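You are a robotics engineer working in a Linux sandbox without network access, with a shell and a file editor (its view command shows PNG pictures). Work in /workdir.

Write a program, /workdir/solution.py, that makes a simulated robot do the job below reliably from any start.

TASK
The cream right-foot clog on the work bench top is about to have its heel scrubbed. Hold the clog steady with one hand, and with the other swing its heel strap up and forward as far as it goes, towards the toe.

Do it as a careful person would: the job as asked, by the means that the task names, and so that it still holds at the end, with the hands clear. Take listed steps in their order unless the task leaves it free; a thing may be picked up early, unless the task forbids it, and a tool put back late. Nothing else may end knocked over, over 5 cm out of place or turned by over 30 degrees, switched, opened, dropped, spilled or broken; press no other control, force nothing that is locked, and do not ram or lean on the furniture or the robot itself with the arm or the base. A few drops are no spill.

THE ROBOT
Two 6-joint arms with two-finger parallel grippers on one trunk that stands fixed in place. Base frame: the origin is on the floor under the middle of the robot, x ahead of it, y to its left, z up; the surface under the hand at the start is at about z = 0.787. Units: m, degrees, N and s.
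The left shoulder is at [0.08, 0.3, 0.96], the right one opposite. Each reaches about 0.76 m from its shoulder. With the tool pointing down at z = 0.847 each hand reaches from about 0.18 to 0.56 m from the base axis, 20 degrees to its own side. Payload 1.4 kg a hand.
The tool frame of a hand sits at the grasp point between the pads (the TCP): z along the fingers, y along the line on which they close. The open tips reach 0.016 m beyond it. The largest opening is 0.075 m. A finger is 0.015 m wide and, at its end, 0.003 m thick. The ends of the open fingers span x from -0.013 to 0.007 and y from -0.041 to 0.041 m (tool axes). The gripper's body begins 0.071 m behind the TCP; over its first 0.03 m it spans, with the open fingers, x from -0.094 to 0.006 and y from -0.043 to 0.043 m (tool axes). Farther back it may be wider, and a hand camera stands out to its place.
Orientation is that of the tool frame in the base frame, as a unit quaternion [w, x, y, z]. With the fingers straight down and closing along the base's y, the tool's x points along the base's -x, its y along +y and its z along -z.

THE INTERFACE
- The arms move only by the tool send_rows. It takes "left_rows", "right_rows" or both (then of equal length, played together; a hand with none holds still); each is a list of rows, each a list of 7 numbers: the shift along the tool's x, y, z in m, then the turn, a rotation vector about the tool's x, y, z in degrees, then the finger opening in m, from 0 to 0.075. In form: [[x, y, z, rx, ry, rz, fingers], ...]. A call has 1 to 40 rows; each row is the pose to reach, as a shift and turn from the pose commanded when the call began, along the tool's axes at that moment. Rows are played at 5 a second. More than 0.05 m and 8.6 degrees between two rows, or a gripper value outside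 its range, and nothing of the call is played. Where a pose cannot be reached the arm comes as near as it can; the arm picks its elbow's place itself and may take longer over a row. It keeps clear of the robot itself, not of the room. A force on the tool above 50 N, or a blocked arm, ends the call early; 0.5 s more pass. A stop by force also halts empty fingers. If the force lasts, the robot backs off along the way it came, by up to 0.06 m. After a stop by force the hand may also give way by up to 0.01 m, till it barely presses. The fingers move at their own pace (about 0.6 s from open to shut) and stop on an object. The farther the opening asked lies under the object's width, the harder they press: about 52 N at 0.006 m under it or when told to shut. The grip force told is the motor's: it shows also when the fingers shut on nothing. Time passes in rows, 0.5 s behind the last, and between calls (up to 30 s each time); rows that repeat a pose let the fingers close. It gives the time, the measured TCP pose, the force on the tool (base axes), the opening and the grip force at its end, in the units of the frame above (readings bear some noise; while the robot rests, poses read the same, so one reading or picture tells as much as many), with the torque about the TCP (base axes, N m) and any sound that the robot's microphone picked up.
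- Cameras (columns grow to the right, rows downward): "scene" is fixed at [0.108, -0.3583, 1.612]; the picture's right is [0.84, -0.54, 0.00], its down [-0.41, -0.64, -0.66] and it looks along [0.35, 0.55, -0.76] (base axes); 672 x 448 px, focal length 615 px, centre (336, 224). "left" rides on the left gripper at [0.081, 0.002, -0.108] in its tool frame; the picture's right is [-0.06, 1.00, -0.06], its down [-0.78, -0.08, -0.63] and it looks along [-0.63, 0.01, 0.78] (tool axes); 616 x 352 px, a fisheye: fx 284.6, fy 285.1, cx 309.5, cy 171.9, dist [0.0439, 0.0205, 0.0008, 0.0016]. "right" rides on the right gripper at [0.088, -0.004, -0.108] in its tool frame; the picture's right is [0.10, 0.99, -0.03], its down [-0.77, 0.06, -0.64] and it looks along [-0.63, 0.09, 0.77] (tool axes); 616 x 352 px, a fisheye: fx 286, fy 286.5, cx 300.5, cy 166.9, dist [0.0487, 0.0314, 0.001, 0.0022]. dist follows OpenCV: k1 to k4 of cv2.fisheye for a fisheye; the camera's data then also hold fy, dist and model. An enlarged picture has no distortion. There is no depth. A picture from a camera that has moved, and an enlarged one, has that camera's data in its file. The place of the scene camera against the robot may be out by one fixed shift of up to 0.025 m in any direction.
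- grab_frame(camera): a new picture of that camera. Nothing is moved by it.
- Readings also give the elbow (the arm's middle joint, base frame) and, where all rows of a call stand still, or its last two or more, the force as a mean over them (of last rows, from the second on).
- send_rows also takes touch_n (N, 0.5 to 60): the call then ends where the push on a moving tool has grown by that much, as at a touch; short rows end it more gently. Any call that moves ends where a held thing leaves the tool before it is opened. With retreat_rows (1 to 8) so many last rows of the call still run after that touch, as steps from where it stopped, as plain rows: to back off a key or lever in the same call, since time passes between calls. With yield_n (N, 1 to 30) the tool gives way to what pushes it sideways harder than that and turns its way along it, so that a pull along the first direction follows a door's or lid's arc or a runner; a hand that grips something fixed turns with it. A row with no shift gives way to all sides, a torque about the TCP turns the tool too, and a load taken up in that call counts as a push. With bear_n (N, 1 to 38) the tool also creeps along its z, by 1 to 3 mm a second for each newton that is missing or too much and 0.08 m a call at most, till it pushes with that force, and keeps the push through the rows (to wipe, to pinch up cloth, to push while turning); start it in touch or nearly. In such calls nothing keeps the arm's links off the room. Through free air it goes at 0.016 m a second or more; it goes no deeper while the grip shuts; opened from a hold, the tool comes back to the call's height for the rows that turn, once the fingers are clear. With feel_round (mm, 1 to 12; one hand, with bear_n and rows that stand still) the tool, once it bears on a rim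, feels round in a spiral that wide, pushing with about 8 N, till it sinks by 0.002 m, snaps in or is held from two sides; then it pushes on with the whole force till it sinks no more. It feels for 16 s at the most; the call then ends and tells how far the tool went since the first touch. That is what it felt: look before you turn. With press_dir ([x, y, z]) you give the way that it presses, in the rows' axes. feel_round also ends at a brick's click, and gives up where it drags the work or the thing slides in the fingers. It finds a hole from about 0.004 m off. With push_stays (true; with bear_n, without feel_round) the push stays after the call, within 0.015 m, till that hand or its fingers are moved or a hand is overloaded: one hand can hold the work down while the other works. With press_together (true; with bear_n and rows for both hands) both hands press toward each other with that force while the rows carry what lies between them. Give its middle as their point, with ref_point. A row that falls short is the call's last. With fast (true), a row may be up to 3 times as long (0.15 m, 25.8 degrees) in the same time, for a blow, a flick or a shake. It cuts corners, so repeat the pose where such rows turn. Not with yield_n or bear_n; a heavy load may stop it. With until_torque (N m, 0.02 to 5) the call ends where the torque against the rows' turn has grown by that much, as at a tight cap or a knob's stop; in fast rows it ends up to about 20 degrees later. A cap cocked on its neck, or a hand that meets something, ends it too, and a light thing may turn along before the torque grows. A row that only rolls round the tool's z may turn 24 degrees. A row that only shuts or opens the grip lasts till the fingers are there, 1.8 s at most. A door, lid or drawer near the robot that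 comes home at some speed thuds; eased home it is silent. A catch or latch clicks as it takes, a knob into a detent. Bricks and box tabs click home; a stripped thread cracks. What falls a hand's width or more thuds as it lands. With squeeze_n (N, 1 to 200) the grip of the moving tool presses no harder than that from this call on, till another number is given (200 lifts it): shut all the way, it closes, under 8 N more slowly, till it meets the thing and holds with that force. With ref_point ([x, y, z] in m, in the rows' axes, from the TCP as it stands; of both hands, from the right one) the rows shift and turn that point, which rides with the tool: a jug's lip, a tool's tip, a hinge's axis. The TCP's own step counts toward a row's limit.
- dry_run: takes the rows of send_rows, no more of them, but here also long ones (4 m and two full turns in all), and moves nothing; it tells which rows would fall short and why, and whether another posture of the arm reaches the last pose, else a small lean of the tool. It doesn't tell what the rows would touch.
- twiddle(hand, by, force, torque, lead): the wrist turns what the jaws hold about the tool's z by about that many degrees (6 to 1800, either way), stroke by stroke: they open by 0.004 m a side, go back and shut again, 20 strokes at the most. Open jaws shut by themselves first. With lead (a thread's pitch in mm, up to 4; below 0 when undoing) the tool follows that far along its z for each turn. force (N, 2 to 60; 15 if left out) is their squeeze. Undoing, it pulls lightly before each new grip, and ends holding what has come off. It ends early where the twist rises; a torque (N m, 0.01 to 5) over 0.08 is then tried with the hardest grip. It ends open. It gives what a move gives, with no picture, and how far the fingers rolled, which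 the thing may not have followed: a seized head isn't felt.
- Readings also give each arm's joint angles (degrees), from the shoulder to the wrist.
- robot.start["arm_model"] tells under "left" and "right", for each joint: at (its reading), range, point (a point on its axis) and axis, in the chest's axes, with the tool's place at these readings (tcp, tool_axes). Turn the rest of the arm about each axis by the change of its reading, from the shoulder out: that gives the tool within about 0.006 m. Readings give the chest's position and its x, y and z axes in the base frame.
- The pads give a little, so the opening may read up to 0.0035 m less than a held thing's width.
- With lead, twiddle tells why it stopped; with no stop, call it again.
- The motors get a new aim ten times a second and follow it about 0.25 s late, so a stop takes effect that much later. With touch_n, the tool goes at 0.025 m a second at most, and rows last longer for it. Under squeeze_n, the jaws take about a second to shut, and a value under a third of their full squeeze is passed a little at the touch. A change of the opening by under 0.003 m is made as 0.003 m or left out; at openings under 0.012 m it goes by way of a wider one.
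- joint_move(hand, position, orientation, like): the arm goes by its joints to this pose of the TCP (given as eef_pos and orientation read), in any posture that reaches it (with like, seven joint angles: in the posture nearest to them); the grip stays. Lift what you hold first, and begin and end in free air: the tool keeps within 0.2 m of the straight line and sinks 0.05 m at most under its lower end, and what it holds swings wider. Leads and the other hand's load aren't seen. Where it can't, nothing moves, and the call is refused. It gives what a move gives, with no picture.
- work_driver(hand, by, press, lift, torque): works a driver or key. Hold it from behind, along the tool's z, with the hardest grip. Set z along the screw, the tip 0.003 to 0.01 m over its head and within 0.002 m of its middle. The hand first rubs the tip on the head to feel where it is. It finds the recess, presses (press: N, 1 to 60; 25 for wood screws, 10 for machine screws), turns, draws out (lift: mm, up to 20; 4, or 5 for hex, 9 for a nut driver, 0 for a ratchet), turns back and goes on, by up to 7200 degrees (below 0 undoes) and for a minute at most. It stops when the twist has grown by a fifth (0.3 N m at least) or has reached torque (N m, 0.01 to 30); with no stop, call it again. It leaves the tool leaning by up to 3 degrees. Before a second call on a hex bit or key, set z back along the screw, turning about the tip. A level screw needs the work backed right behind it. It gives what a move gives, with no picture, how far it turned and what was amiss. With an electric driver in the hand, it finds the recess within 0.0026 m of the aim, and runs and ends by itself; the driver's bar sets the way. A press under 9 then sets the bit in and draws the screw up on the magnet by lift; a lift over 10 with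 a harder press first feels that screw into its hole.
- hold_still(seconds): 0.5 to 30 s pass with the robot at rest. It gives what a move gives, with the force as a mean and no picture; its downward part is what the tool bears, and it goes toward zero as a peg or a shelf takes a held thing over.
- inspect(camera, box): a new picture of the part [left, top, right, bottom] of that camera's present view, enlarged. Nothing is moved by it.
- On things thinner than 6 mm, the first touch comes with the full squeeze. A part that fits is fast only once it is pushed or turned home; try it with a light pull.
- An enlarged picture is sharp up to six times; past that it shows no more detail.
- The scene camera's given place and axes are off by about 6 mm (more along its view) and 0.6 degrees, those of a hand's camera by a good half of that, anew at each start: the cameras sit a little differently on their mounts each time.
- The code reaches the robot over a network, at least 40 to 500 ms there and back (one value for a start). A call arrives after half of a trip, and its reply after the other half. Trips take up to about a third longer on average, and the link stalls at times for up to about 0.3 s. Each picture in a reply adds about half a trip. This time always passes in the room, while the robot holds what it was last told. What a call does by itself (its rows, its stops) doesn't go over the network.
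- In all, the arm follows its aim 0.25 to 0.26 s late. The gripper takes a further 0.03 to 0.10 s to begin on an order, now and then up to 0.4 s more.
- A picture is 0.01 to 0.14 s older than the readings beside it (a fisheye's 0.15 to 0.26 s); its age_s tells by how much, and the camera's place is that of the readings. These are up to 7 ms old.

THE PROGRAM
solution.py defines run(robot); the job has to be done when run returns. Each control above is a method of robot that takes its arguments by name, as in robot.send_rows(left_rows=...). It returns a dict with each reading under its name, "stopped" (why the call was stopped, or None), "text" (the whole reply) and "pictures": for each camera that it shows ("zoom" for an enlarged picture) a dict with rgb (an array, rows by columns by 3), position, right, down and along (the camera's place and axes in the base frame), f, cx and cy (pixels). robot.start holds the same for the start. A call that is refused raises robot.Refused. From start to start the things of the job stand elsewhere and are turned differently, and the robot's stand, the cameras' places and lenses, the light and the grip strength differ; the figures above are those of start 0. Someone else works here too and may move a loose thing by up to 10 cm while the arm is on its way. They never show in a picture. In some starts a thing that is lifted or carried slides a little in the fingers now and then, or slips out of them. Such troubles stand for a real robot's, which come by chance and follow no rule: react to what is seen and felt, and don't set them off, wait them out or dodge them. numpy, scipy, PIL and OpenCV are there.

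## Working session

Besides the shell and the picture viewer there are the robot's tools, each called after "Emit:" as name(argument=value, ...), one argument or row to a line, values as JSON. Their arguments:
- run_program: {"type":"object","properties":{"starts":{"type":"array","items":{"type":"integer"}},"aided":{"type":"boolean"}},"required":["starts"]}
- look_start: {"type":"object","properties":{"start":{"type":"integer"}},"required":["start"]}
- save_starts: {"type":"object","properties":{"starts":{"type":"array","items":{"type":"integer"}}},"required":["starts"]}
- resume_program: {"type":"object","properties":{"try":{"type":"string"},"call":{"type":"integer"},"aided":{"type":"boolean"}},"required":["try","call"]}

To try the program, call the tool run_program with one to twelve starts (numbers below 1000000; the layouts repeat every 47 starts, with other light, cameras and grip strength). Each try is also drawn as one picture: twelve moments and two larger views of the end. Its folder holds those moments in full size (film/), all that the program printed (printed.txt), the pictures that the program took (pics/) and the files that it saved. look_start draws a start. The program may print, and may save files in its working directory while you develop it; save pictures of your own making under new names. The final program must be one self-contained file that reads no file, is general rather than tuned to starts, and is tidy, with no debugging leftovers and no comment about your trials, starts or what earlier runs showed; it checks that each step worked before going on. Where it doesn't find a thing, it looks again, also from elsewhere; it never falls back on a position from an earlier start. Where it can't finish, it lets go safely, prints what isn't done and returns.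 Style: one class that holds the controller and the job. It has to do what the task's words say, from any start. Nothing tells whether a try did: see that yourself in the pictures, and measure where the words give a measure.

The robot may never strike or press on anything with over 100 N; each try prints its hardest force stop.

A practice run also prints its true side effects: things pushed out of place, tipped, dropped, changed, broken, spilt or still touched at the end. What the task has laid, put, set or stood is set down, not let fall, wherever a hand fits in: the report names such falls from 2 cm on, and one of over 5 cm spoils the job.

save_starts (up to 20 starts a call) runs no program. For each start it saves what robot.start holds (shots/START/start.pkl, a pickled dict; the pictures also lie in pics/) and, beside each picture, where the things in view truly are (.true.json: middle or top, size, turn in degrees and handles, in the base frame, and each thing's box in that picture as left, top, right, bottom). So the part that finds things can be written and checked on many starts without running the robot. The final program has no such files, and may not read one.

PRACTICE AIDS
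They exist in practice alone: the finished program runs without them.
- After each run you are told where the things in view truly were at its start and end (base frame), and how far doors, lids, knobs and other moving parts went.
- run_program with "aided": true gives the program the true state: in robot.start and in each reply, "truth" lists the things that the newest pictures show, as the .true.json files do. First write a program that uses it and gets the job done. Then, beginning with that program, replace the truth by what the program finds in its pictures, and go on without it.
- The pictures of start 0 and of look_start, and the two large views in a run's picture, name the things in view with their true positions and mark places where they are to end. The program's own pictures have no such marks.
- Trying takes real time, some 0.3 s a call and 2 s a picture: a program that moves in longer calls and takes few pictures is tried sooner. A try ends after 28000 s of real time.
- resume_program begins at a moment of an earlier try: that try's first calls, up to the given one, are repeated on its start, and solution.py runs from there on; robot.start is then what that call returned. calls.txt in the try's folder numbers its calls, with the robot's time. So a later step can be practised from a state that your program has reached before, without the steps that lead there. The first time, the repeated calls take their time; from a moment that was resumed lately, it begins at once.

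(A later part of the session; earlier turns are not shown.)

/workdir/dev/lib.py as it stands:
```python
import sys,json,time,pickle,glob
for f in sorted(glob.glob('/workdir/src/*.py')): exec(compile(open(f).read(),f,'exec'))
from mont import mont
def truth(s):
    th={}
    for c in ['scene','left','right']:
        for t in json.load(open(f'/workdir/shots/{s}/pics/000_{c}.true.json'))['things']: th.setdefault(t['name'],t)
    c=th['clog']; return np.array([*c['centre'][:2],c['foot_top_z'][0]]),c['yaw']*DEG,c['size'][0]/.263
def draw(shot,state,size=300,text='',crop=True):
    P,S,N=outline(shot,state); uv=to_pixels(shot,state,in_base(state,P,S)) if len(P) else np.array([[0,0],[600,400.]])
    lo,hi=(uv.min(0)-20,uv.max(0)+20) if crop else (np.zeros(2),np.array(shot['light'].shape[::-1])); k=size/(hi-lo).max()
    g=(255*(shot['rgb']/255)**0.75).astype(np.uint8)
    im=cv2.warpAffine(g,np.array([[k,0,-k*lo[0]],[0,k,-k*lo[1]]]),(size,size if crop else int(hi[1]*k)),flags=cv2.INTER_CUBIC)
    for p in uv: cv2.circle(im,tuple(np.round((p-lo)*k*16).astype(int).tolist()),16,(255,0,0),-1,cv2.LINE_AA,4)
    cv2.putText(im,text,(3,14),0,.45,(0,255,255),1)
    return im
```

```bash
cd /workdir && cat src/a_geom.py src/b_vision.py
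```

```text
"""Holds a clog down with one hand and swings its heel strap forward with the other.

A model of the clog is fitted to the cameras' pictures; the same fit tells how far the soft arms are
from their readings. One hand leans on the heel's rim or on the upper, whichever is in better reach,
and the other pinches the strap from edge to edge and turns it about its hinge up to its stop.

Lengths are in metres and angles in radians unless a name or a comment says otherwise.
"""
import itertools
import re

import cv2
import numpy as np
from scipy import ndimage
from scipy.interpolate import CubicSpline
from scipy.spatial.transform import Rotation

DEG = np.pi / 180
UP = np.array([0.0, 0.0, 1.0])

# The arms.
SIDE = {"left": 1, "right": -1}
OTHER = {"left": "right", "right": "left"}
UPPER_ARM, FOREARM, ELBOW_BEND, WRIST, HAND, CRANK = 0.264, 0.2522, 13.76 * DEG, 0.0739, 0.1665, 0.044
JOINT_LOW = np.array([-148, -88, 14, -88, -88, -118]) * DEG
JOINT_HIGH = np.array([148, 118, 175, 88, 88, 118]) * DEG
NEARLY_STRETCHED = np.array([0, 0, 15, 0, 0, 0]) * DEG  # the elbow's last degrees add no reach
STIFFNESS = np.array([80, 80, 80, 10, 10, 10.0])  # N m per radian
WIDE_OPEN = 0.075

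# The clog, at its nominal size. Its frame lies under its middle, with x toward the toe.
# The sections are in mm, at x = -HALF_LENGTH * cos(STATIONS); the upper starts at the fifth.
HALF_LENGTH = 131.5
STATIONS = np.linspace(0, np.pi, 11)
SOLE = CubicSpline(STATIONS, [
    [0, 19.4, 32.9, 39.4, 40.0, 44.1, 51.6, 48.0, 35.0, 16.1, 0],  # half width
    [0.9, 0.2, 0.2, 0.2, -1.0, -2.2, -0.5, 1.9, 3.4, 2.8, 0.1],  # middle line
    [6.5, 5.1, 2.3, 2.8, 2.0, 2.5, 1.5, 0.6, 9.0, 15.9, 18.7],  # underside
    [50.0, 50.5, 47.1, 45.9, 46.0, 40.1, 36.1, 33.9, 33.5, 33.3, 33.8]], axis=1)  # rim
UPPER = CubicSpline(STATIONS[4:], [
    [101.8, 97.2, 86.6, 76.8, 66.4, 50.0, 34.0],  # ridge
    [2.88, 3.54, 3.41, 2.97, 2.04, 2.04, 2.15]], axis=1)  # exponent of the section's superellipse
COLLAR = CubicSpline([0, 0.25, 0.5, 0.75, 1], [-49.9, -28.7, -18.1, -12.5, -9.9])
STRAP_RADIUS = CubicSpline(np.array([-90, -62, -40, -24, -11, 0, 11, 24, 40, 62, 90]) * DEG,
                           np.array([46.7, 51.1, 70.5, 92.1, 102.8, 105.2, 100.6, 87.7, 64.5, 46.5, 41.8]) / 1000)
STRAP_HALF_WIDTH = CubicSpline([0, 0.05, 0.105], [0.0077, 0.0078, 0.0097])
HINGE = np.array([-0.0253, 0.0, 0.0547])
MIDDLE = np.array([0.0, 0.0, 0.05])
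STRAP_BACK, STRAP_FORWARD = 22 * DEG, 135 * DEG


def unit(v):
    return v / np.linalg.norm(v, axis=-1, keepdims=True)


def vectors(*parts):
    return np.stack(np.broadcast_arrays(*parts), -1).astype(float)


def turn(rotation_vector):
    v = np.asarray(rotation_vector, float)
    return Rotation.from_rotvec(v.reshape(-1, 3)).as_matrix().reshape(v.shape + (3,))


def apply(rotation, v):
    return (rotation @ np.asarray(v)[..., None])[..., 0]


def inverse(rotation):
    return np.swapaxes(rotation, -1, -2)


def shortfall(value, least, enough):
    """A cost that is 0 from `enough` on, 1 at `least` and rises steeply beyond."""
    lack = np.maximum((enough - value) / (enough - least), 0)
    return lack ** 2 + 10 * np.maximum(lack - 1, 0)


def chain(hand, q):
    """Points on the six joint axes, those axes, the TCP and the tool's rotation."""
    q1, q2, q3, q4, q5, q6 = np.moveaxis(q, -1, 0)[..., None]
    out = np.cos(q1) * [1, 0, 0] + np.sin(q1) * [0, 1, 0]
    across = np.cross(UP, out)

    def ray(angle):
        return out * np.sin(angle) + UP * np.cos(angle)

    pitch = q2 + q3 + q4
    base = np.broadcast_to([0.06, 0.3 * SIDE[hand], 0.96], out.shape)
    shoulder = base + 0.02 * out
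    elbow = shoulder + UPPER_ARM * ray(q2)
    wrist = elbow + FOREARM * ray(q2 + q3 - ELBOW_BEND)
    knuckle = wrist + WRIST * ray(pitch)
    under = ray(pitch + np.pi / 2)
    z = ray(pitch) * np.cos(q5) + across * np.sin(q5)
    x = under * np.cos(q6) + np.cross(z, under) * np.sin(q6)
    return (np.stack([base, shoulder, elbow, wrist, knuckle, knuckle], -2),
            np.stack([np.broadcast_to(UP, out.shape), across, across, across, -under, z], -2),
            knuckle + CRANK * x + HAND * z, np.stack([x, np.cross(z, x), z], -1))


def pose_of(hand, q):
    return chain(hand, q)[2:]


def joints_for(hand, position, rotation):
    """Joint angles for a tool pose. Out of reach, the arm is stretched toward it."""
    x, z = rotation[..., 0], rotation[..., 2]
    w = position - CRANK * x - HAND * z - [0.06, 0.3 * SIDE[hand], 0.96]
    q1 = np.arctan2(w[..., 1], w[..., 0])
    c, s = np.cos(q1), np.sin(q1)
    q5 = np.arcsin(np.clip(z[..., 1] * c - z[..., 0] * s, -1, 1))
    pitch = np.arctan2(-z[..., 0] * c - z[..., 1] * s, -z[..., 2]) + np.pi
    out = np.hypot(w[..., 0], w[..., 1]) - 0.02 - WRIST * np.sin(pitch)
    up = w[..., 2] - WRIST * np.cos(pitch)
    cosine = (out ** 2 + up ** 2 - UPPER_ARM ** 2 - FOREARM ** 2) / (2 * UPPER_ARM * FOREARM)
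    bend = np.arccos(np.clip(cosine, -1, 1))
    q2 = np.arctan2(out, up) - np.arctan2(FOREARM * np.sin(bend), UPPER_ARM + FOREARM * np.cos(bend))
    under = vectors(np.cos(pitch) * c, np.cos(pitch) * s, -np.sin(pitch))
    q6 = np.arctan2((np.cross(under, x) * z).sum(-1), (under * x).sum(-1))
    return vectors(q1, q2, bend + ELBOW_BEND, pitch - q2 - bend - ELBOW_BEND, q5, q6)


def jacobian(hand, q):
    points, axes, tcp, _ = chain(hand, q)
    return inverse(np.concatenate([np.cross(axes, tcp[..., None, :] - points), axes], -1))


def lean(hand, q, force, torque=(0, 0, 0)):
    """The joint aim at which the soft arm, held at q, exerts this force and torque at its TCP."""
    wrench = np.concatenate(np.broadcast_arrays(force, torque), -1)
    return q + apply(inverse(jacobian(hand, q)), wrench) / STIFFNESS


def joint_room(q):
    return np.minimum(q - JOINT_LOW - NEARLY_STRETCHED, JOINT_HIGH - q).min(-1)


def hand_balls(opening):
    """Balls (x, y, z, radius) that fill the hand, in its tool frame; those of the fingers come first."""
    balls = []
    for z, count in ((0.014, 2), (0.008, 3), (0.001, 3), (-0.007, 3), (-0.016, 3), (-0.027, 4), (-0.04, 4),
                     (-0.054, 4)):
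        radius = 0.0015 + (0.016 - z) * 0.13
        balls += [(x, side * (opening / 2 + radius), z, radius) for side in (-1, 1)
                  for x in np.linspace(min(z - 0.014, -0.006) + radius, 0.006 - radius, count)]
    balls += [(x, y, -0.083, 0.021) for x in (-0.078, -0.044, -0.01) for y in (-0.027, 0.027)]
    balls += [(-CRANK, 0, z, 0.033) for z in (-0.105, -0.135, -0.166)]
    return np.array(balls + [(0.02, 0, -0.11, 0.015), (0.05, 0, -0.11, 0.015), (0.088, 0, -0.113, 0.022)])


FINGER_BALLS = int((hand_balls(0)[:, 2] > -0.06).sum())


def arm_balls(hand, q, opening):
    """Centres and radii of balls that fill a hand and its arm."""
    points, axes, tcp, rotation = chain(hand, q)
    local = hand_balls(opening)
    _, shoulder, elbow, wrist, knuckle, _ = np.moveaxis(points, -2, 0)
    motor = knuckle + 0.07 * axes[..., 4, :]
    crook = elbow + np.sin(ELBOW_BEND) * np.cross(axes[..., 2, :], elbow - wrist)
    arm = [motor, (motor + wrist) / 2, *np.linspace(wrist, crook, 6)[2:5], *np.linspace(wrist, elbow, 6),
           *np.linspace(elbow, shoulder, 5)[1:]]
    centres = np.concatenate([tcp[..., None, :] + local[:, :3] @ inverse(rotation), np.stack(arm, -2)], -2)
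    return centres, np.r_[local[:, 3], [0.04] * len(arm)]


def gap_between(first, second):
    """The least distance between the balls of two arms."""
    some = np.r_[0:FINGER_BALLS:3, FINGER_BALLS:len(first[1]) - 1]
    (a, radii_a), (b, radii_b) = ((np.float32(c[..., some, :]), np.float32(r[some])) for c, r in (first, second))
    squared = (a ** 2).sum(-1)[..., None] + (b ** 2).sum(-1)[..., None, :] - 2 * a @ inverse(b)
    return (np.sqrt(np.maximum(squared, 0)) - radii_a[:, None] - radii_b).min((-1, -2))


def sole_grid(count):
    t = np.linspace(0, np.pi, count)
    width, middle, low, rim = SOLE(t)
    x = -HALF_LENGTH * np.cos(t)
    ring = [(0.97, 0.9, low), (1, 1, 0.7 * low + 0.3 * rim), (1, 1, 0.4 * low + 0.6 * rim), (0.975, 0.92, rim),
            (0.94, 0.8, rim), (0.93, 0.75, 0.4 * low + 0.6 * rim)]
    ring += [(along, -across, z) for along, across, z in ring[::-1]]
    return np.stack([vectors(along * x, middle + across * width, z) for along, across, z in ring], 1) / 1000


def upper_grid(count):
    around = np.linspace(0, np.pi, count)
    t = np.linspace(np.arccos(-COLLAR(np.sin(around)) / HALF_LENGTH), np.pi, count)
    width, middle, _, rim = SOLE(t)
    ridge, power = UPPER(t)
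    r = (np.abs(np.cos(around)) ** power + np.sin(around) ** power) ** (-1 / power)
    return vectors(-HALF_LENGTH * np.cos(t), middle + width * r * np.cos(around),
                   rim + (ridge - rim) * r * np.sin(around)) / 1000


def strap_line(bearing):
    """The strap's middle line in its own frame: origin on the hinge, apex toward -x."""
    return vectors(-np.cos(bearing), np.sin(bearing), 0) * STRAP_RADIUS(bearing)[..., None]


def strap_grid(count):
    line = strap_line(np.interp(np.linspace(0, 10, count), np.arange(11), STRAP_RADIUS.x))
    outward = 0.0018 * unit(np.cross(UP, np.gradient(line, axis=0)))
    half = STRAP_HALF_WIDTH(-line[:, :1]) * UP
    return np.stack([line + outward - half, line + outward + half, line - outward + half, line - outward - half], 1)


def distance_field(*grids, cell=0.002, border=0.08):
    """A function that gives the distance of points from the surfaces spanned by the grids."""
    surface = np.concatenate([ndimage.zoom(g, (4, 120 / g.shape[1], 1), order=1).reshape(-1, 3) for g in grids])
    low = surface.min(0) - border
    index = np.round((surface - low) / cell).astype(int)
    free = np.ones(index.max(0) + int(border / cell), bool)
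    free[tuple(index.T)] = False
    field = ndimage.distance_transform_edt(free) * cell
    return lambda p: ndimage.map_coordinates(field, np.moveaxis((p - low) / cell, -1, 0), order=1, mode="nearest")


# What the pictures estimate, in one vector: the clog's place, yaw, size and strap angle, each
# camera's shift and turn on its mount, and how far each arm's joints are from their readings.
PLACE, YAW, SIZE, STRAP = slice(0, 3), 3, 4, 5
MOUNT = {"scene": slice(6, 12), "left": slice(12, 18), "right": slice(18, 24)}
OFFSET = {"left": slice(24, 30), "right": slice(30, 36)}
FIRST_GUESS = np.r_[0.53, 0, 0.73, 0, 0.95, STRAP_BACK, np.zeros(30)]
FIRST_SPREAD = np.r_[0.2, 0.2, 0.06, np.pi, 0.05, 3 * DEG, 0.01, 0.01, 0.016, [0.4 * DEG] * 3,
                     ([0.0025] * 3 + [0.3 * DEG] * 3) * 2, [1.8 * DEG] * 12]


def clog_mesh():
    """Corners, whether each belongs to the strap, quads, and edges as two corners and two quads."""
    grids = [sole_grid(31), upper_grid(19), strap_grid(31)]
    corners = np.concatenate([g.reshape(-1, 3) for g in grids])
    quads, first = [], 0
    for grid in grids:
        index = first + np.arange(grid.size // 3).reshape(grid.shape[:2])
        beside = np.roll(index, -1, 1)
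        quads += np.stack([index[:-1], index[1:], beside[1:], beside[:-1]], -1).reshape(-1, 4).tolist()
        first += index.size
    edges = {}
    for number, quad in enumerate(quads):
        for i in range(4):
            edges.setdefault(tuple(sorted((quad[i - 1], quad[i]))), []).append(number)
    on_strap = np.arange(first) >= first - grids[-1].size // 3
    return corners, on_strap, np.array(quads), np.array([[*ends, at[0], at[-1]] for ends, at in edges.items()])


CORNERS, ON_STRAP, QUADS, EDGES = clog_mesh()


def strap_turn(angle):
    return turn(np.multiply.outer(angle, [0, 1, 0]))


def in_base(state, points, on_strap):
    """Points of the clog or of its strap in the base frame, for one state or many."""
    points = np.where(np.asarray(on_strap)[..., None], HINGE + points @ inverse(strap_turn(state[..., STRAP])), points)
    heading = turn(state[..., YAW, None] * UP)
    return state[..., None, PLACE] + state[..., None, None, SIZE] * (points @ inverse(heading))


def camera_pose(shot, state):
    camera, position, axes = shot["camera"], shot["position"], shot["axes"]
    if camera in SIDE:
        read_tcp, read_axes = pose_of(camera, shot["joints"][camera])
        tcp, tool_axes = pose_of(camera, shot["joints"][camera] + state[..., OFFSET[camera]])
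        error = tool_axes @ read_axes.T
        position, axes = tcp + apply(error, position - read_tcp), error @ axes
    mount = state[..., MOUNT[camera]]
    return position + apply(axes, mount[..., :3]), axes @ turn(mount[..., 3:])


def to_pixels(shot, state, points):
    position, axes = camera_pose(shot, state)
    x, y, z = np.moveaxis((points - position[..., None, :]) @ axes, -1, 0)
    if shot.get("model") == "fisheye":
        aside = np.hypot(x, y) + 1e-9
        angle = np.arctan2(aside, z)
        gain = angle * np.polyval([*shot["dist"][::-1], 1], np.minimum(angle, 1.25) ** 2) / aside
    else:
        gain = 1 / np.maximum(z, 0.01)
    return vectors(shot["cx"] + shot["f"] * gain * x, shot["cy"] + shot.get("fy", shot["f"]) * gain * y)


def pixels_per_mm(shot, state):
    return shot["f"] / np.linalg.norm(state[PLACE] + MIDDLE - camera_pose(shot, state)[0]) / 1000


def sample(image, pixels):
    return ndimage.map_coordinates(image, [pixels[..., 1], pixels[..., 0]], order=1, mode="nearest")


def in_view(shot, state, points):
    """Which points lie inside the picture and behind neither arm."""
    pixels = to_pixels(shot, state, points)
    seen = ((pixels > 4) & (pixels < np.array(shot["light"].shape[::-1]) - 5)).all(-1)
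    eye = camera_pose(shot, state)[0]
    sight, depth = unit(points - eye), np.linalg.norm(points - eye, axis=-1)
    for hand in SIDE:
        centres, radii = arm_balls(hand, shot["joints"][hand] + state[OFFSET[hand]], shot["opening"][hand])
        nearest = eye + np.clip(sight @ (centres - eye).T, 0, depth[:, None])[..., None] * sight[:, None]
        margin = 0.003 if hand == shot["camera"] else 0.008
        apart = np.linalg.norm(centres - eye, axis=-1) > radii + 0.03
        seen &= ~((np.linalg.norm(nearest - centres, axis=-1) < radii + margin) & apart).any(-1)
    return seen


def silhouette(shot, state):
    """The model's corners in the base frame and in the picture, and its mask at twice the picture's size."""
    corners = in_base(state, CORNERS, ON_STRAP)
    pixels = np.clip(to_pixels(shot, state, corners), -2000, 2000)
    mask = np.zeros(2 * np.array(shot["light"].shape), np.uint8)
    for quad in np.round(pixels[QUADS] * 32).astype(np.int32):
        cv2.fillConvexPoly(mask, quad, 1, cv2.LINE_8, 4)
    return corners, pixels, mask


def outline(shot, state):
    """The model's visible outline: points on it, whether on the strap, and outward normals in the picture."""
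    corners, pixels, mask = silhouette(shot, state)
    quads = pixels[QUADS]
    a, b = quads[:, 2] - quads[:, 0], quads[:, 3] - quads[:, 1]
    facing = a[:, 0] * b[:, 1] > a[:, 1] * b[:, 0]
    ends = EDGES[(facing[EDGES[:, 2]] != facing[EDGES[:, 3]]) | (EDGES[:, 2] == EDGES[:, 3]), :2]
    ends = ends[np.linalg.norm(pixels[ends[:, 1]] - pixels[ends[:, 0]], axis=-1) > 2 * pixels_per_mm(shot, state)]
    normals = unit((pixels[ends[:, 1]] - pixels[ends[:, 0]])[:, ::-1] * [1, -1])
    behind, ahead = (sample(mask, 2 * (pixels[ends].mean(1) + step * normals)).astype(int) for step in (-1.1, 1.1))
    keep = (behind != ahead) & in_view(shot, state, corners[ends].mean(1))
    return CORNERS[ends[keep]].mean(1), ON_STRAP[ends[keep, 0]], (normals * (behind - ahead)[:, None])[keep]


def with_colours(shot, state):
    """The shot with maps of how much each pixel is like the clog: yellower than the bench mat, but less so than wood."""
    across = np.linspace(-0.24, 0.24, 25)
    mat = state[PLACE] + vectors(across[:, None], across, 0).reshape(-1, 3)
    pixels = np.vstack([to_pixels(shot, state, mat)[in_view(shot, state, mat)], [shot["cx"], shot["cy"]]])
    yellower = shot["yellow"] - np.percentile(sample(shot["yellow"], pixels), 30)
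    lighter = shot["light"] - np.median(sample(shot["light"], pixels))
    tint = np.minimum(yellower, 0.7 - yellower)
    cream = np.interp(yellower, [0, 0.16, 0.4, 0.6], [0, 1, 1, 0]) * np.interp(lighter, [-1.3, -0.8], [0, 1])
    return {**shot, "tint": tint, "cream": cream.astype(np.float32)}


def with_learned_colours(shot, state, doubt_mm):
    """The shot with those maps learned from it: how often each colour lies inside the model rather than round it."""
    mask = silhouette(shot, state)[2][::2, ::2].copy()
    depth_mm = (cv2.distanceTransform(mask, cv2.DIST_L2, 3)
                - cv2.distanceTransform(1 - mask, cv2.DIST_L2, 3)) / pixels_per_mm(shot, state)
    near = depth_mm > -80
    cells = vectors(np.clip((shot["yellow"] + 0.4) / 0.015, 0, 99), np.clip((shot["light"] - 1.7) / 0.1, 0, 39))
    inside, everywhere = (ndimage.gaussian_filter(np.histogram2d(*cells[near].T[::-1] + 0.5, (40, 100), ((0, 40), (0, 100)),
                                                                 weights=weights)[0], (2, 1.5))
                          for weights in (0.5 + 0.5 * np.tanh(depth_mm[near] / doubt_mm), None))
    cream = (sample(inside, cells) + 5 * shot["cream"]) / (sample(everywhere, cells) + 5)
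    return {**shot, "tint": 0.2 * cream, "cream": cream.astype(np.float32)}


def rough_fit(shot, state, covariance, blurs_mm, rng, count=300):
    """Draws states ever closer round those whose silhouette parts cream from the rest. Gives score and state."""
    score = 0.0
    for blur_mm in blurs_mm:
        points, on_strap, normals = outline(shot, state)
        if len(points) < 20:
            return 0.0, state
        blur = max(blur_mm * pixels_per_mm(shot, state), 1)
        image = cv2.GaussianBlur(shot["cream"], (0, 0), blur)
        guesses = rng.multivariate_normal(state, covariance, count, method="eigh", check_valid="ignore")
        pixels = to_pixels(shot, guesses, in_base(guesses, points, on_strap))
        step = 1.5 * blur * normals
        scores = (sample(image, pixels - step) - sample(image, pixels + step)).sum(-1) / (len(points) + 20)
        best = guesses[np.argsort(scores)[-count // 12:]]
        score, state, covariance = scores.max(), best.mean(0), 0.85 * np.cov(best.T) + 0.15 * covariance
    return score, state


def find_edges(shot, pixels, normals, reach):
    """How far along each normal the clog's edge lies in the picture, and how sure that is."""
    steps = np.arange(-2 * np.ceil(reach) - 4, 2 * np.ceil(reach) + 5) / 2
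    lines = (pixels[:, None] + normals[:, None] * steps[:, None]
             + np.multiply.outer([-1.5, 0, 1.5], normals[:, None, ::-1] * [1, -1]))
    tint, light = sample(shot["tint"], lines).mean(0), np.exp(sample(shot["light"], lines).mean(0))
    fall = ndimage.correlate1d(tint, np.array([1, 1, 1, 1, 0, -1, -1, -1, -1]) / 4)[:, 4:-4]
    contrast = np.abs(light[:, 6:-2] - light[:, 2:-6]) / light.mean(1, keepdims=True)
    strength = fall + 0.25 * contrast * np.clip(fall / 0.04 + 0.3, 0, 1)
    steps = steps[4:-4]
    best = np.argmax(strength * (1 - 0.4 * (steps / steps[-1]) ** 2), 1)
    sure = np.clip((strength[np.arange(len(best)), best] - 0.03) / 0.07, 0, 1)
    return steps[best], sure * (np.abs(steps[best]) < steps[-1])


def fine_fit(shot, state, prior, covariance):
    """An iterated Kalman update on the silhouette's edges. Gives the share that fits, state and covariance."""
    information = np.linalg.inv(covariance)
    for reach_mm in (12, 9, 6, 4, 3, 3):
        points, on_strap, normals = outline(shot, state)
        if len(points) < 20:
            return 0.0, prior, covariance
        scale = pixels_per_mm(shot, state)
        reach = max(reach_mm * scale, 2.5)
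        nudged = state + 1e-6 * np.eye(len(state) + 1, len(state))
        pixels = to_pixels(shot, nudged, in_base(nudged, points, on_strap))
        slopes = ((pixels[:-1] - pixels[-1]) * normals).sum(-1).T / 1e-6
        misses, sure = find_edges(shot, pixels[-1], normals, reach)
        change = np.zeros_like(state)
        for _ in range(5):
            weights = sure / (1 + ((misses - slopes @ change) / (0.3 * reach)) ** 2) / (1 + (2 * scale) ** 2)
            total = information + slopes.T @ (slopes * weights[:, None])
            change = np.linalg.solve(total, slopes.T @ (weights * misses) + information @ (prior - state))
        state = state + change
    return np.mean((sure > 0.2) * (np.abs(misses) < 0.6 * reach)), state, np.linalg.inv(total)


def read_joints(reply, hand):
    j = np.array(reply[hand + "_joint angles"]) * DEG
    return np.array([-SIDE[hand] * j[0], j[1], j[3], j[4], SIDE[hand] * (j[5] - np.pi / 2), -SIDE[hand] * j[6]])


def make_shot(camera, picture, reply):
    """A picture with its colour maps and the arms' readings."""
    log = np.log(cv2.GaussianBlur(np.asarray(picture["rgb"], np.float32), (0, 0), 0.7) + 6)
    axes = Rotation.from_matrix(np.stack([picture[key] for key in ("right", "down", "along")], -1)).as_matrix()
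    return {**picture, "camera": camera, "position": np.array(picture["position"]), "axes": axes,
            "yellow": log @ np.float32([0.35, 0.65, -1]), "light": log.mean(-1),
            "joints": {hand: read_joints(reply, hand) for hand in SIDE},
            "opening": {hand: reply[hand + "_finger_gap"] for hand in SIDE}}


def track(shot, state, covariance, rng):
    """Fits the model near its estimate; a fit that is too far from it counts as none. Gives what fine_fit gives."""
    shot = with_colours(shot, state)
    learned = with_learned_colours(shot, state, 10)
    guesses = [rough_fit(maps, state, covariance, (12, 8, 5, 3), rng, 500)[1] for maps in (shot, learned, learned)]
    fits = [fine_fit(learned, guess, state, covariance) for guess in (state, *guesses)]
    likely = [fit for fit in fits if (fit[1] - state) @ np.linalg.solve(covariance, fit[1] - state) < 7 ** 2]
    if not likely:
        return 0.0, state, covariance
    guess = max(likely, key=lambda fit: fit[0])[1]
    return fine_fit(with_learned_colours(shot, guess, 4), guess, state, covariance)


def search(shot, state, covariance, rng):
    """Looks for the clog all over the bench, turned any way. Gives what fine_fit gives."""
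    state, covariance = state.copy(), covariance.copy()
    state[:2] = FIRST_GUESS[:2]
    covariance[[0, 1, YAW], :] = covariance[:, [0, 1, YAW]] = 0
    covariance[[0, 1, YAW], [0, 1, YAW]] = np.square([0.03, 0.03, 15 * DEG])
    shot = with_colours(shot, state)
    scale = pixels_per_mm(shot, state)
    blobs = cv2.GaussianBlur(shot["cream"], (0, 0), 35 * scale) - cv2.GaussianBlur(shot["cream"], (0, 0), 110 * scale)
    places = vectors(np.arange(0.22, 0.95, 0.015)[:, None], np.arange(-0.6, 0.6, 0.015), state[PLACE][2])
    seen = in_view(shot, state, places.reshape(-1, 3) + MIDDLE).reshape(places.shape[:2])
    response = sample(blobs, to_pixels(shot, state, places + MIDDLE)) * seen
    peaks = (response == ndimage.maximum_filter(response, 13)) & (response > max(0.08, 0.4 * response.max()))
    rough = []
    for place in places[peaks][np.argsort(-response[peaks])[:4]]:
        sight = place + MIDDLE - shot["position"]
        along_sight = np.eye(len(state))
        along_sight[:2, 2] = sight[:2] / sight[2]
        spread = along_sight @ covariance @ along_sight.T
        for yaw in np.arange(0, 360, 30) * DEG:
            state[PLACE], state[YAW] = place, yaw
            rough.append((*rough_fit(shot, state.copy(), spread, (16, 10, 6, 4), rng), spread))
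    rough.sort(key=lambda fit: -fit[0])
    fits = [(0.0, state, covariance)]
    for _, guess, spread in rough[:6]:
        prior = state.copy()
        prior[:2] = guess[:2] - spread[:2, 2] / spread[2, 2] * (guess[2] - state[2])
        prior[YAW] = guess[YAW]
        fits.append(fine_fit(shot, guess, prior, spread))
    return max(fits, key=lambda fit: fit[0])
```

```bash
cd /workdir && cat dev/wrap.py dev/sum.py dev/why.py dev/t_near.py dev/ed.py
```

```text
# ---- development wrapper
import pickle, traceback, time, sys
_LOG = []
class _Spy:
    def __init__(s, robot): s.r = robot; s.start = robot.start; s.Refused = robot.Refused; s.job = None
    def __getattr__(s, name):
        def call(**k):
            r = getattr(s.r, name)(**k)
            stack = [f.name for f in traceback.extract_stack()[:-1] if hasattr(ClogJob, f.name) and f.name not in ('run', 'send')]
            _LOG.append(dict(kind='call', name=name, args=k, reply=r, stack=stack, state=s.job.state.copy(), cov=s.job.covariance.copy(), aim=dict(s.job.aim), cpu=time.process_time()))
            return r
        return call
def _hook(name):
    f = getattr(ClogJob, name)
    def g(self, *a, **k):
        if name != 'look': _LOG.append(dict(kind=name, args=a, state=self.state.copy()))
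        r = f(self, *a, **k)
        if name == 'look': _LOG.append(dict(kind='look', camera=a[0], ok=r, share=_FITS[-1][0] if len(_FITS) < 2 else max(f[0] for f in _FITS), fit=max(_FITS, key=lambda f: f[0])[1], state=self.state.copy()))
        _FITS.clear()
        return r
    setattr(ClogJob, name, g)
_FITS = []
_fine = fine_fit
def fine_fit(*a, **k):
    r = _fine(*a, **k); _FITS.append(r); return r
_search = search
def search(*a, **k):
    r = _search(*a, **k); _FITS.clear(); _LOG.append(dict(kind='look', camera='search ' + a[0]['camera'], ok=r[0] > GOOD_FIT, share=r[0], fit=r[1], state=r[1])); return r
_hook('look')
ClogJob.note = property(None, lambda s, v: _LOG.append(dict(kind='note', text=v)))
def run(robot):
    spy = _Spy(robot); job = spy.job = ClogJob(spy)
    try: job.run()
    except BaseException: _LOG.append(dict(kind='note', text=traceback.format_exc()[-900:])); print('EXC', traceback.format_exc()[-200:])
    pickle.dump((robot.start, _LOG), open('log.pkl', 'wb'))
from lib import *
from t_plan import desc
LIM=int(__import__("os").environ.get("LIM",460))
def summ(run):
    start,L=pickle.load(open(run+'/log.pkl','rb')); out=run.split('start')[1]+':'; n=0; T=None; sw=[]; shares=[]; t=0; tq=[]
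    def tru(r,T):
        t={x['name']:x for x in r.get('truth',[])}; T=dict(T or {}); T.update(t); return T
    T=tru(start,None)
    def flush():
        nonlocal out,sw
        if sw:
            a=np.array(sw); out+=' [s%.0f tilt%d mv%d yw%d tq%.1f F%d g%.0f-%.0f]'%(a[-1,0],a[:,1].max(),np.linalg.norm(a[:,2:4]-a[0,2:4],axis=1).max()*1e3,abs((a[:,4]-a[0,4]+180)%360-180).max(),np.median(a[1:,5]) if len(a)>1 else 0,a[:,6].max(),a[:,7].min()*1e3,a[:,7].max()*1e3); sw=[]
    for e in L:
        if e['kind']=='call':
            n+=1; r=e['reply']; T0=T; T=tru(r,T); t=r.get('time_s',t)
            if 'clog' in T0 and 'swing' not in e['stack']:
                d=np.linalg.norm(np.subtract(T['clog']['centre'],T0['clog']['centre']))
                if d>.004: out+=' (%d %s MOVED %d %d)'%(n,e['stack'][-2 if e['stack'][-1]=='move' else -1],d*1e3,(T['clog']['yaw']-T0['clog']['yaw']+180)%360-180)
            if e['name']!='send_rows': continue
            h=[k[:-5] for k in e['args'] if k.endswith('t_rows')][0]
            if 'right heel strap' in T and ('swing' in e['stack'] or e['stack'][-2:]==['grip_strap','set_fingers']):
                c,s=T['clog'],T['right heel strap']; F=np.array(r.get(h+'_mean force',r[h+'_wrist_force'])); M=np.array(r[h+'_moment']); tcp=pose_of(h,read_joints(r,h)+e['state'][OFFSET[h]])[0]
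                sw.append([s['now'],c['tilt'],*c['centre'][:2],c['yaw'],-(M+np.cross(tcp-s['pivot'],F))@s['axis'],np.linalg.norm(F),r[h+'_finger_gap']])
            else: flush()
        elif e['kind']=='look':
            if e['ok']: shares.append(e['share'])
            else: out+=' (%d BADLOOK %s %.2f)'%(n,e['camera'],e['share'])
            st=e['state']
        elif e['kind']=='note':
            x=e['text']
            if x[0]=='PLAN': out+=' %s %.1f %s'%(x[1][0],x[4],desc(*x[2:4]))
            elif not x.startswith('want'): flush(); out+=' <%d %s>'%(n,(x[8:] if x.startswith('SETB') else x).replace('the ','')[:60 if x.startswith('SETB') else 900])
            elif ' torque ' in x: tq.append(float(x.split()[5]))
    print(out[:LIM],'| fit%.2f T%.1f est%.0f true%.0f n%d %ds'%(min(shares),np.median(tq or [0]),st[STRAP]/DEG,T['right heel strap']['now'],n,t))
for run in sys.argv[1:]: summ(run)
from lib import *
np.set_printoptions(precision=0,suppress=True)
for n in map(int,sys.argv[1:]):
    o,yaw,s=truth(n%47)
    if n>46:
        g=np.random.default_rng(n); a=g.uniform(0,6.3); o=o+g.uniform(.03,.1)*np.array([np.cos(a),np.sin(a),0]); yaw+=g.uniform(-14,14)*DEG
    st=np.r_[o,yaw,s,STRAP_BACK,np.zeros(30)]; A=np.linspace(22,135,7)*DEG
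    for h in SIDE:
        _,th,en=grip_costs(h,st,pick(HOLDS[1],0),A)
        print(n,h[0],'d%.3f'%np.linalg.norm(o+[0,0,.08]-[.08,.3*SIDE[h],.96]),'holds',np.array([rated_holds(h,st,H,a)['cost'].min(initial=np.inf) for H in HOLDS for a in (A[:4],A[3:])]),'grips',(th+en).min(0))
from lib import *
from t_plan import desc
Z=lambda h,q:np.zeros(q.shape[:-1])
for n in map(int,sys.argv[1:]):
    o,yaw,s=truth(n%47)
    g=np.random.default_rng(n); a=g.uniform(0,6.3); o=o+g.uniform(.03,.1)*np.array([np.cos(a),np.sin(a),0]); yaw+=g.uniform(-14,14)*DEG
    st=np.r_[o,yaw,s,STRAP_BACK,np.zeros(30)]
    c,h,t,a=plan_push(st,nearing_pushes(st),Z); print(n,round(c,1),h,t and t['point'].round(3),end=' -> ')
    if h: c,h,H,S=plan(a,Z); print(round(c,1),h,desc(H,S))
def sub(path, old, new):
    s=open(path).read(); assert s.count(old)==1,(s.count(old),path,old); open(path,'w').write(s.replace(old,new))
g='/workdir/src/a_geom.py'; v='/workdir/src/b_vision.py'; p='/workdir/src/c_plan.py'; j='/workdir/src/d_job.py'
```

```bash
cd /workdir && cat > build.sh <<'E'
#!/bin/sh
# usage: build.sh dev|final
cd /workdir
if [ "$1" = dev ]; then cat src/*.py dev/wrap.py > solution.py; else cat src/*.py | grep -v '^ *self\.note = ' > solution.py; fi
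python3 -c "import ast;ast.parse(open('/workdir/solution.py').read())" && wc solution.py
E
chmod +x build.sh; ./build.sh final; grep -n note solution.py; cp -r src src_v3
```

```text
 1189  7572 61135 solution.py
```

Emit:
run_program(
  starts=[1001,1002,1003,1004,1005,1006,1007,1008,1009,1010,1011,1012],
)

```text
start 1001: the program ran to its end; ended at 166 s after 105 calls; force stops 0; side effects: none; picture: runs/031_start1001/film.png
truly, at the start (base frame, m): clog middle [0.362, -0.111, 0.847], turned 137.0 degrees; right heel strap middle [0.425, -0.166, 0.876], turned to 22.0 degrees (shut 8.0, open 135.0)
truly, at the end (base frame, m): clog middle [0.366, -0.109, 0.847], turned 136.0 degrees; right heel strap middle [0.354, -0.094, 0.897], turned to 135.0 degrees (shut 8.0, open 135.0)
truly, parts that move: right heel strap turns from 8 (shut) to 135 (open) degrees: 22 at the start, 21.7 to 135 on the way, 135 at the end; polish drawer slides from 0 (shut) to 358 (open) mm: 0 at the start, 0 to 0 on the way, 0 at the end
The heel strap is right forward.

start 1002: the program ran to its end; ended at 166 s after 89 calls; force stops 0; side effects: none; picture: runs/031_start1002/film.png
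truly, at the start (base frame, m): clog middle [0.432, 0.257, 0.773], turned -15.0 degrees; right heel strap middle [0.36, 0.275, 0.799], turned to 22.0 degrees (shut 8.0, open 135.0); polish drawer middle [0.528, -0.17, 0.618], slid to 0.0 (shut 0.0, open 0.321); brush drawer middle [0.537, 0.351, 0.618], slid to 0.0 (shut 0.0, open 0.321)
truly, at the end (base frame, m): clog middle [0.432, 0.259, 0.773], turned -12.0 degrees; right heel strap middle [0.448, 0.253, 0.818], turned to 135.0 degrees (shut 8.0, open 135.0)
truly, parts that move: right heel strap turns from 8 (shut) to 135 (open) degrees: 22 at the start, 21.8 to 135 on the way, 135 at the end; polish drawer slides from 0 (shut) to 321 (open) mm: 0 at the start, 0 to 0 on the way, 0 at the end; brush drawer slides from 0 (shut) to 321 (open) mm: 0 at the start, 0 to 0 on the way, 0 at the end
The heel strap is right forward.

start 1003: the program ran to its end; ended at 170 s after 92 calls; force stops 0; side effects: none; picture: runs/031_start1003/film.png
truly, at the start (base frame, m): clog middle [0.593, -0.047, 0.77], turned 139.0 degrees; right heel strap middle [0.656, -0.098, 0.798], turned to 22.0 degrees (shut 8.0, open 135.0); polish drawer middle [0.581, -0.23, 0.611], slid to 0.0 (shut 0.0, open 0.35)
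truly, at the end (base frame, m): clog middle [0.6, -0.039, 0.77], turned 135.0 degrees; right heel strap middle [0.589, -0.024, 0.819], turned to 135.0 degrees (shut 8.0, open 135.0)
truly, parts that move: right heel strap turns from 8 (shut) to 135 (open) degrees: 22 at the start, 22 to 135 on the way, 135 at the end; polish drawer slides from 0 (shut) to 350 (open) mm: 0 at the start, 0 to 0 on the way, 0 at the end; brush drawer slides from 0 (shut) to 350 (open) mm: 59.4 at the start, 59.4 to 59.4 on the way, 59.4 at the end
The heel strap is right forward.

start 1004: the program ran to its end; ended at 150 s after 93 calls; force stops 0; side effects: none; picture: runs/031_start1004/film.png
truly, at the start (base frame, m): clog middle [0.472, -0.096, 0.671], turned -106.0 degrees; right heel strap middle [0.49, -0.025, 0.696], turned to 22.0 degrees (shut 8.0, open 135.0); polish drawer middle [0.566, -0.199, 0.531], slid to 0.0 (shut 0.0, open 0.315)
truly, at the end (base frame, m): clog middle [0.471, -0.096, 0.671], turned -106.0 degrees; right heel strap middle [0.465, -0.111, 0.715], turned to 135.0 degrees (shut 8.0, open 135.0)
truly, parts that move: right heel strap turns from 8 (shut) to 135 (open) degrees: 22 at the start, 22 to 135 on the way, 135 at the end; polish drawer slides from 0 (shut) to 315 (open) mm: 0 at the start, 0 to 0 on the way, 0 at the end; brush drawer slides from 0 (shut) to 315 (open) mm: 0 at the start, 0 to 0 on the way, 0 at the end
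The heel strap is right forward.

start 1005: the program ran to its end; ended at 216 s after 138 calls; force stops 0; side effects: none; picture: runs/031_start1005/film.png
truly, at the start (base frame, m): clog middle [0.411, -0.136, 0.77], turned -120.0 degrees; right heel strap middle [0.451, -0.063, 0.799], turned to 22.0 degrees (shut 8.0, open 135.0); polish drawer middle [0.483, -0.296, 0.609], slid to 0.0 (shut 0.0, open 0.358)
truly, at the end (base frame, m): clog middle [0.357, -0.19, 0.77], turned -123.0 degrees; right heel strap middle [0.344, -0.205, 0.82], turned to 135.0 degrees (shut 8.0, open 135.0)
truly, parts that move: right heel strap turns from 8 (shut) to 135 (open) degrees: 22 at the start, 21.6 to 135 on the way, 135 at the end; polish drawer slides from 0 (shut) to 358 (open) mm: 0 at the start, 0 to 0 on the way, 0 at the end; brush drawer slides from 0 (shut) to 358 (open) mm: 51 at the start, 51 to 51 on the way, 51 at the end
Setback: the clog isn't seen where it was
Setback: out of reach, approached as far as the arm can: row 20 (row 20: the arm would meet the other arm; short by 0.011 m and 7.0 degrees)
Setback: out of reach, approached as far as the arm can: row 11 (row 11: the arm would meet the other arm; short by 0.017 m and 5.0 degrees)
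The heel strap is right forward.

start 1006: the program ran to its end; ended at 186 s after 119 calls; force stops 0; side effects: none; picture: runs/031_start1006/film.png
truly, at the start (base frame, m): clog middle [0.671, -0.143, 0.78], turned -113.0 degrees; right heel strap middle [0.699, -0.071, 0.806], turned to 22.0 degrees (shut 8.0, open 135.0)
truly, at the end (base frame, m): clog middle [0.619, -0.171, 0.78], turned -117.0 degrees; right heel strap middle [0.61, -0.186, 0.825], turned to 135.0 degrees (shut 8.0, open 135.0)
truly, parts that move: right heel strap turns from 8 (shut) to 135 (open) degrees: 22 at the start, 22 to 135 on the way, 135 at the end; polish drawer slides from 0 (shut) to 330 (open) mm: 0 at the start, 0 to 0 on the way, 0 at the end
Setback: the clog isn't seen where it was
The heel strap is right forward.

start 1007: the program ran to its end; ended at 147 s after 80 calls; force stops 0; side effects: none; picture: runs/031_start1007/film.png
truly, at the start (base frame, m): clog middle [0.557, 0.084, 0.842], turned 66.0 degrees; right heel strap middle [0.526, 0.006, 0.87], turned to 22.0 degrees (shut 8.0, open 135.0)
truly, at the end (base frame, m): clog middle [0.524, 0.15, 0.842], turned 73.0 degrees; right heel strap middle [0.531, 0.168, 0.891], turned to 135.0 degrees (shut 8.0, open 135.0)
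truly, parts that move: right heel strap turns from 8 (shut) to 135 (open) degrees: 22 at the start, 22 to 135 on the way, 135 at the end; polish drawer slides from 0 (shut) to 358 (open) mm: 0 at the start, 0 to 0 on the way, 0 at the end
Setback: the clog isn't seen where it was
The heel strap is right forward.

start 1008: the program ran to its end; ended at 124 s after 71 calls; force stops 0; side effects: none; picture: runs/031_start1008/film.png
truly, at the start (base frame, m): clog middle [0.711, 0.011, 0.7], turned 30.0 degrees; right heel strap middle [0.645, -0.029, 0.727], turned to 22.0 degrees (shut 8.0, open 135.0)
truly, at the end (base frame, m): clog middle [0.713, 0.01, 0.7], turned 29.0 degrees; right heel strap middle [0.729, 0.017, 0.746], turned to 135.0 degrees (shut 8.0, open 135.0)
truly, parts that move: right heel strap turns from 8 (shut) to 135 (open) degrees: 22 at the start, 22 to 135 on the way, 135 at the end; flip lid turns from 0 (shut) to 175 (open) degrees: 172 at the start, 172 to 172 on the way, 172 at the end
The heel strap is right forward.

start 1009: the program ran to its end; ended at 159 s after 107 calls; force stops 0; side effects: none; picture: runs/031_start1009/film.png
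truly, at the start (base frame, m): clog middle [0.553, -0.113, 0.743], turned 110.0 degrees; right heel strap middle [0.583, -0.19, 0.771], turned to 22.0 degrees (shut 8.0, open 135.0); polish drawer middle [0.575, -0.292, 0.588], slid to 0.0 (shut 0.0, open 0.353)
truly, at the end (base frame, m): clog middle [0.553, -0.113, 0.743], turned 109.0 degrees; right heel strap middle [0.549, -0.095, 0.792], turned to 135.0 degrees (shut 8.0, open 135.0)
truly, parts that move: right heel strap turns from 8 (shut) to 135 (open) degrees: 22 at the start, 20.9 to 135 on the way, 135 at the end; polish drawer slides from 0 (shut) to 353 (open) mm: 0 at the start, 0 to 0 on the way, 0 at the end
The heel strap is right forward.

start 1010: the program ran to its end; ended at 174 s after 92 calls; force stops 0; side effects: none; picture: runs/031_start1010/film.png
truly, at the start (base frame, m): clog middle [0.451, -0.106, 0.874], turned 17.0 degrees; right heel strap middle [0.372, -0.133, 0.902], turned to 22.0 degrees (shut 8.0, open 135.0); brush drawer middle [0.414, 0.375, 0.699], slid to 0.0516 (shut 0.0, open 0.357)
truly, at the end (base frame, m): clog middle [0.45, -0.106, 0.874], turned 17.0 degrees; right heel strap middle [0.468, -0.102, 0.923], turned to 135.0 degrees (shut 8.0, open 135.0); brush drawer middle [0.414, 0.375, 0.699], slid to 0.0516 (shut 0.0, open 0.357)
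truly, parts that move: right heel strap turns from 8 (shut) to 135 (open) degrees: 22 at the start, 22 to 135 on the way, 135 at the end; brush drawer slides from 0 (shut) to 357 (open) mm: 51.6 at the start, 51.6 to 51.6 on the way, 51.6 at the end; polish drawer slides from 0 (shut) to 357 (open) mm: 0 at the start, 0 to 0 on the way, 0 at the end
The heel strap is right forward.

start 1011: the program ran to its end; ended at 142 s after 89 calls; force stops 0; side effects: none; picture: runs/031_start1011/film.png
truly, at the start (base frame, m): clog middle [0.415, -0.068, 0.831], turned 33.0 degrees; right heel strap middle [0.346, -0.115, 0.86], turned to 22.0 degrees (shut 8.0, open 135.0); brush drawer middle [0.53, 0.253, 0.661], slid to 0.0529 (shut 0.0, open 0.358)
truly, at the end (base frame, m): clog middle [0.416, -0.069, 0.831], turned 34.0 degrees; right heel strap middle [0.433, -0.06, 0.881], turned to 135.0 degrees (shut 8.0, open 135.0)
truly, parts that move: right heel strap turns from 8 (shut) to 135 (open) degrees: 22 at the start, 21.9 to 135 on the way, 135 at the end; brush drawer slides from 0 (shut) to 358 (open) mm: 52.9 at the start, 52.9 to 52.9 on the way, 52.9 at the end; polish drawer slides from 0 (shut) to 358 (open) mm: 0 at the start, 0 to 0 on the way, 0 at the end
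Setback: out of reach, approached as far as the arm can: row 2 (row 2: the arm would meet the other arm; short by 0.002 m and 4.0 degrees)
The heel strap is right forward.

start 1012: the program ran to its end; ended at 150 s after 90 calls; force stops 0; side effects: none; picture: runs/031_start1012/film.png
truly, at the start (base frame, m): clog middle [0.462, -0.017, 0.711], turned -47.0 degrees; right heel strap middle [0.41, 0.036, 0.737], turned to 22.0 degrees (shut 8.0, open 135.0); brush drawer middle [0.573, 0.308, 0.566], slid to 0.0 (shut 0.0, open 0.321)
truly, at the end (base frame, m): clog middle [0.461, -0.018, 0.711], turned -48.0 degrees; right heel strap middle [0.471, -0.032, 0.755], turned to 135.0 degrees (shut 8.0, open 135.0)
truly, parts that move: right heel strap turns from 8 (shut) to 135 (open) degrees: 22 at the start, 22 to 135 on the way, 135 at the end; brush drawer slides from 0 (shut) to 321 (open) mm: 0 at the start, 0 to 0 on the way, 0 at the end; polish drawer slides from 0 (shut) to 321 (open) mm: 0 at the start, 0 to 0 on the way, 0 at the end
The heel strap is right forward.
```

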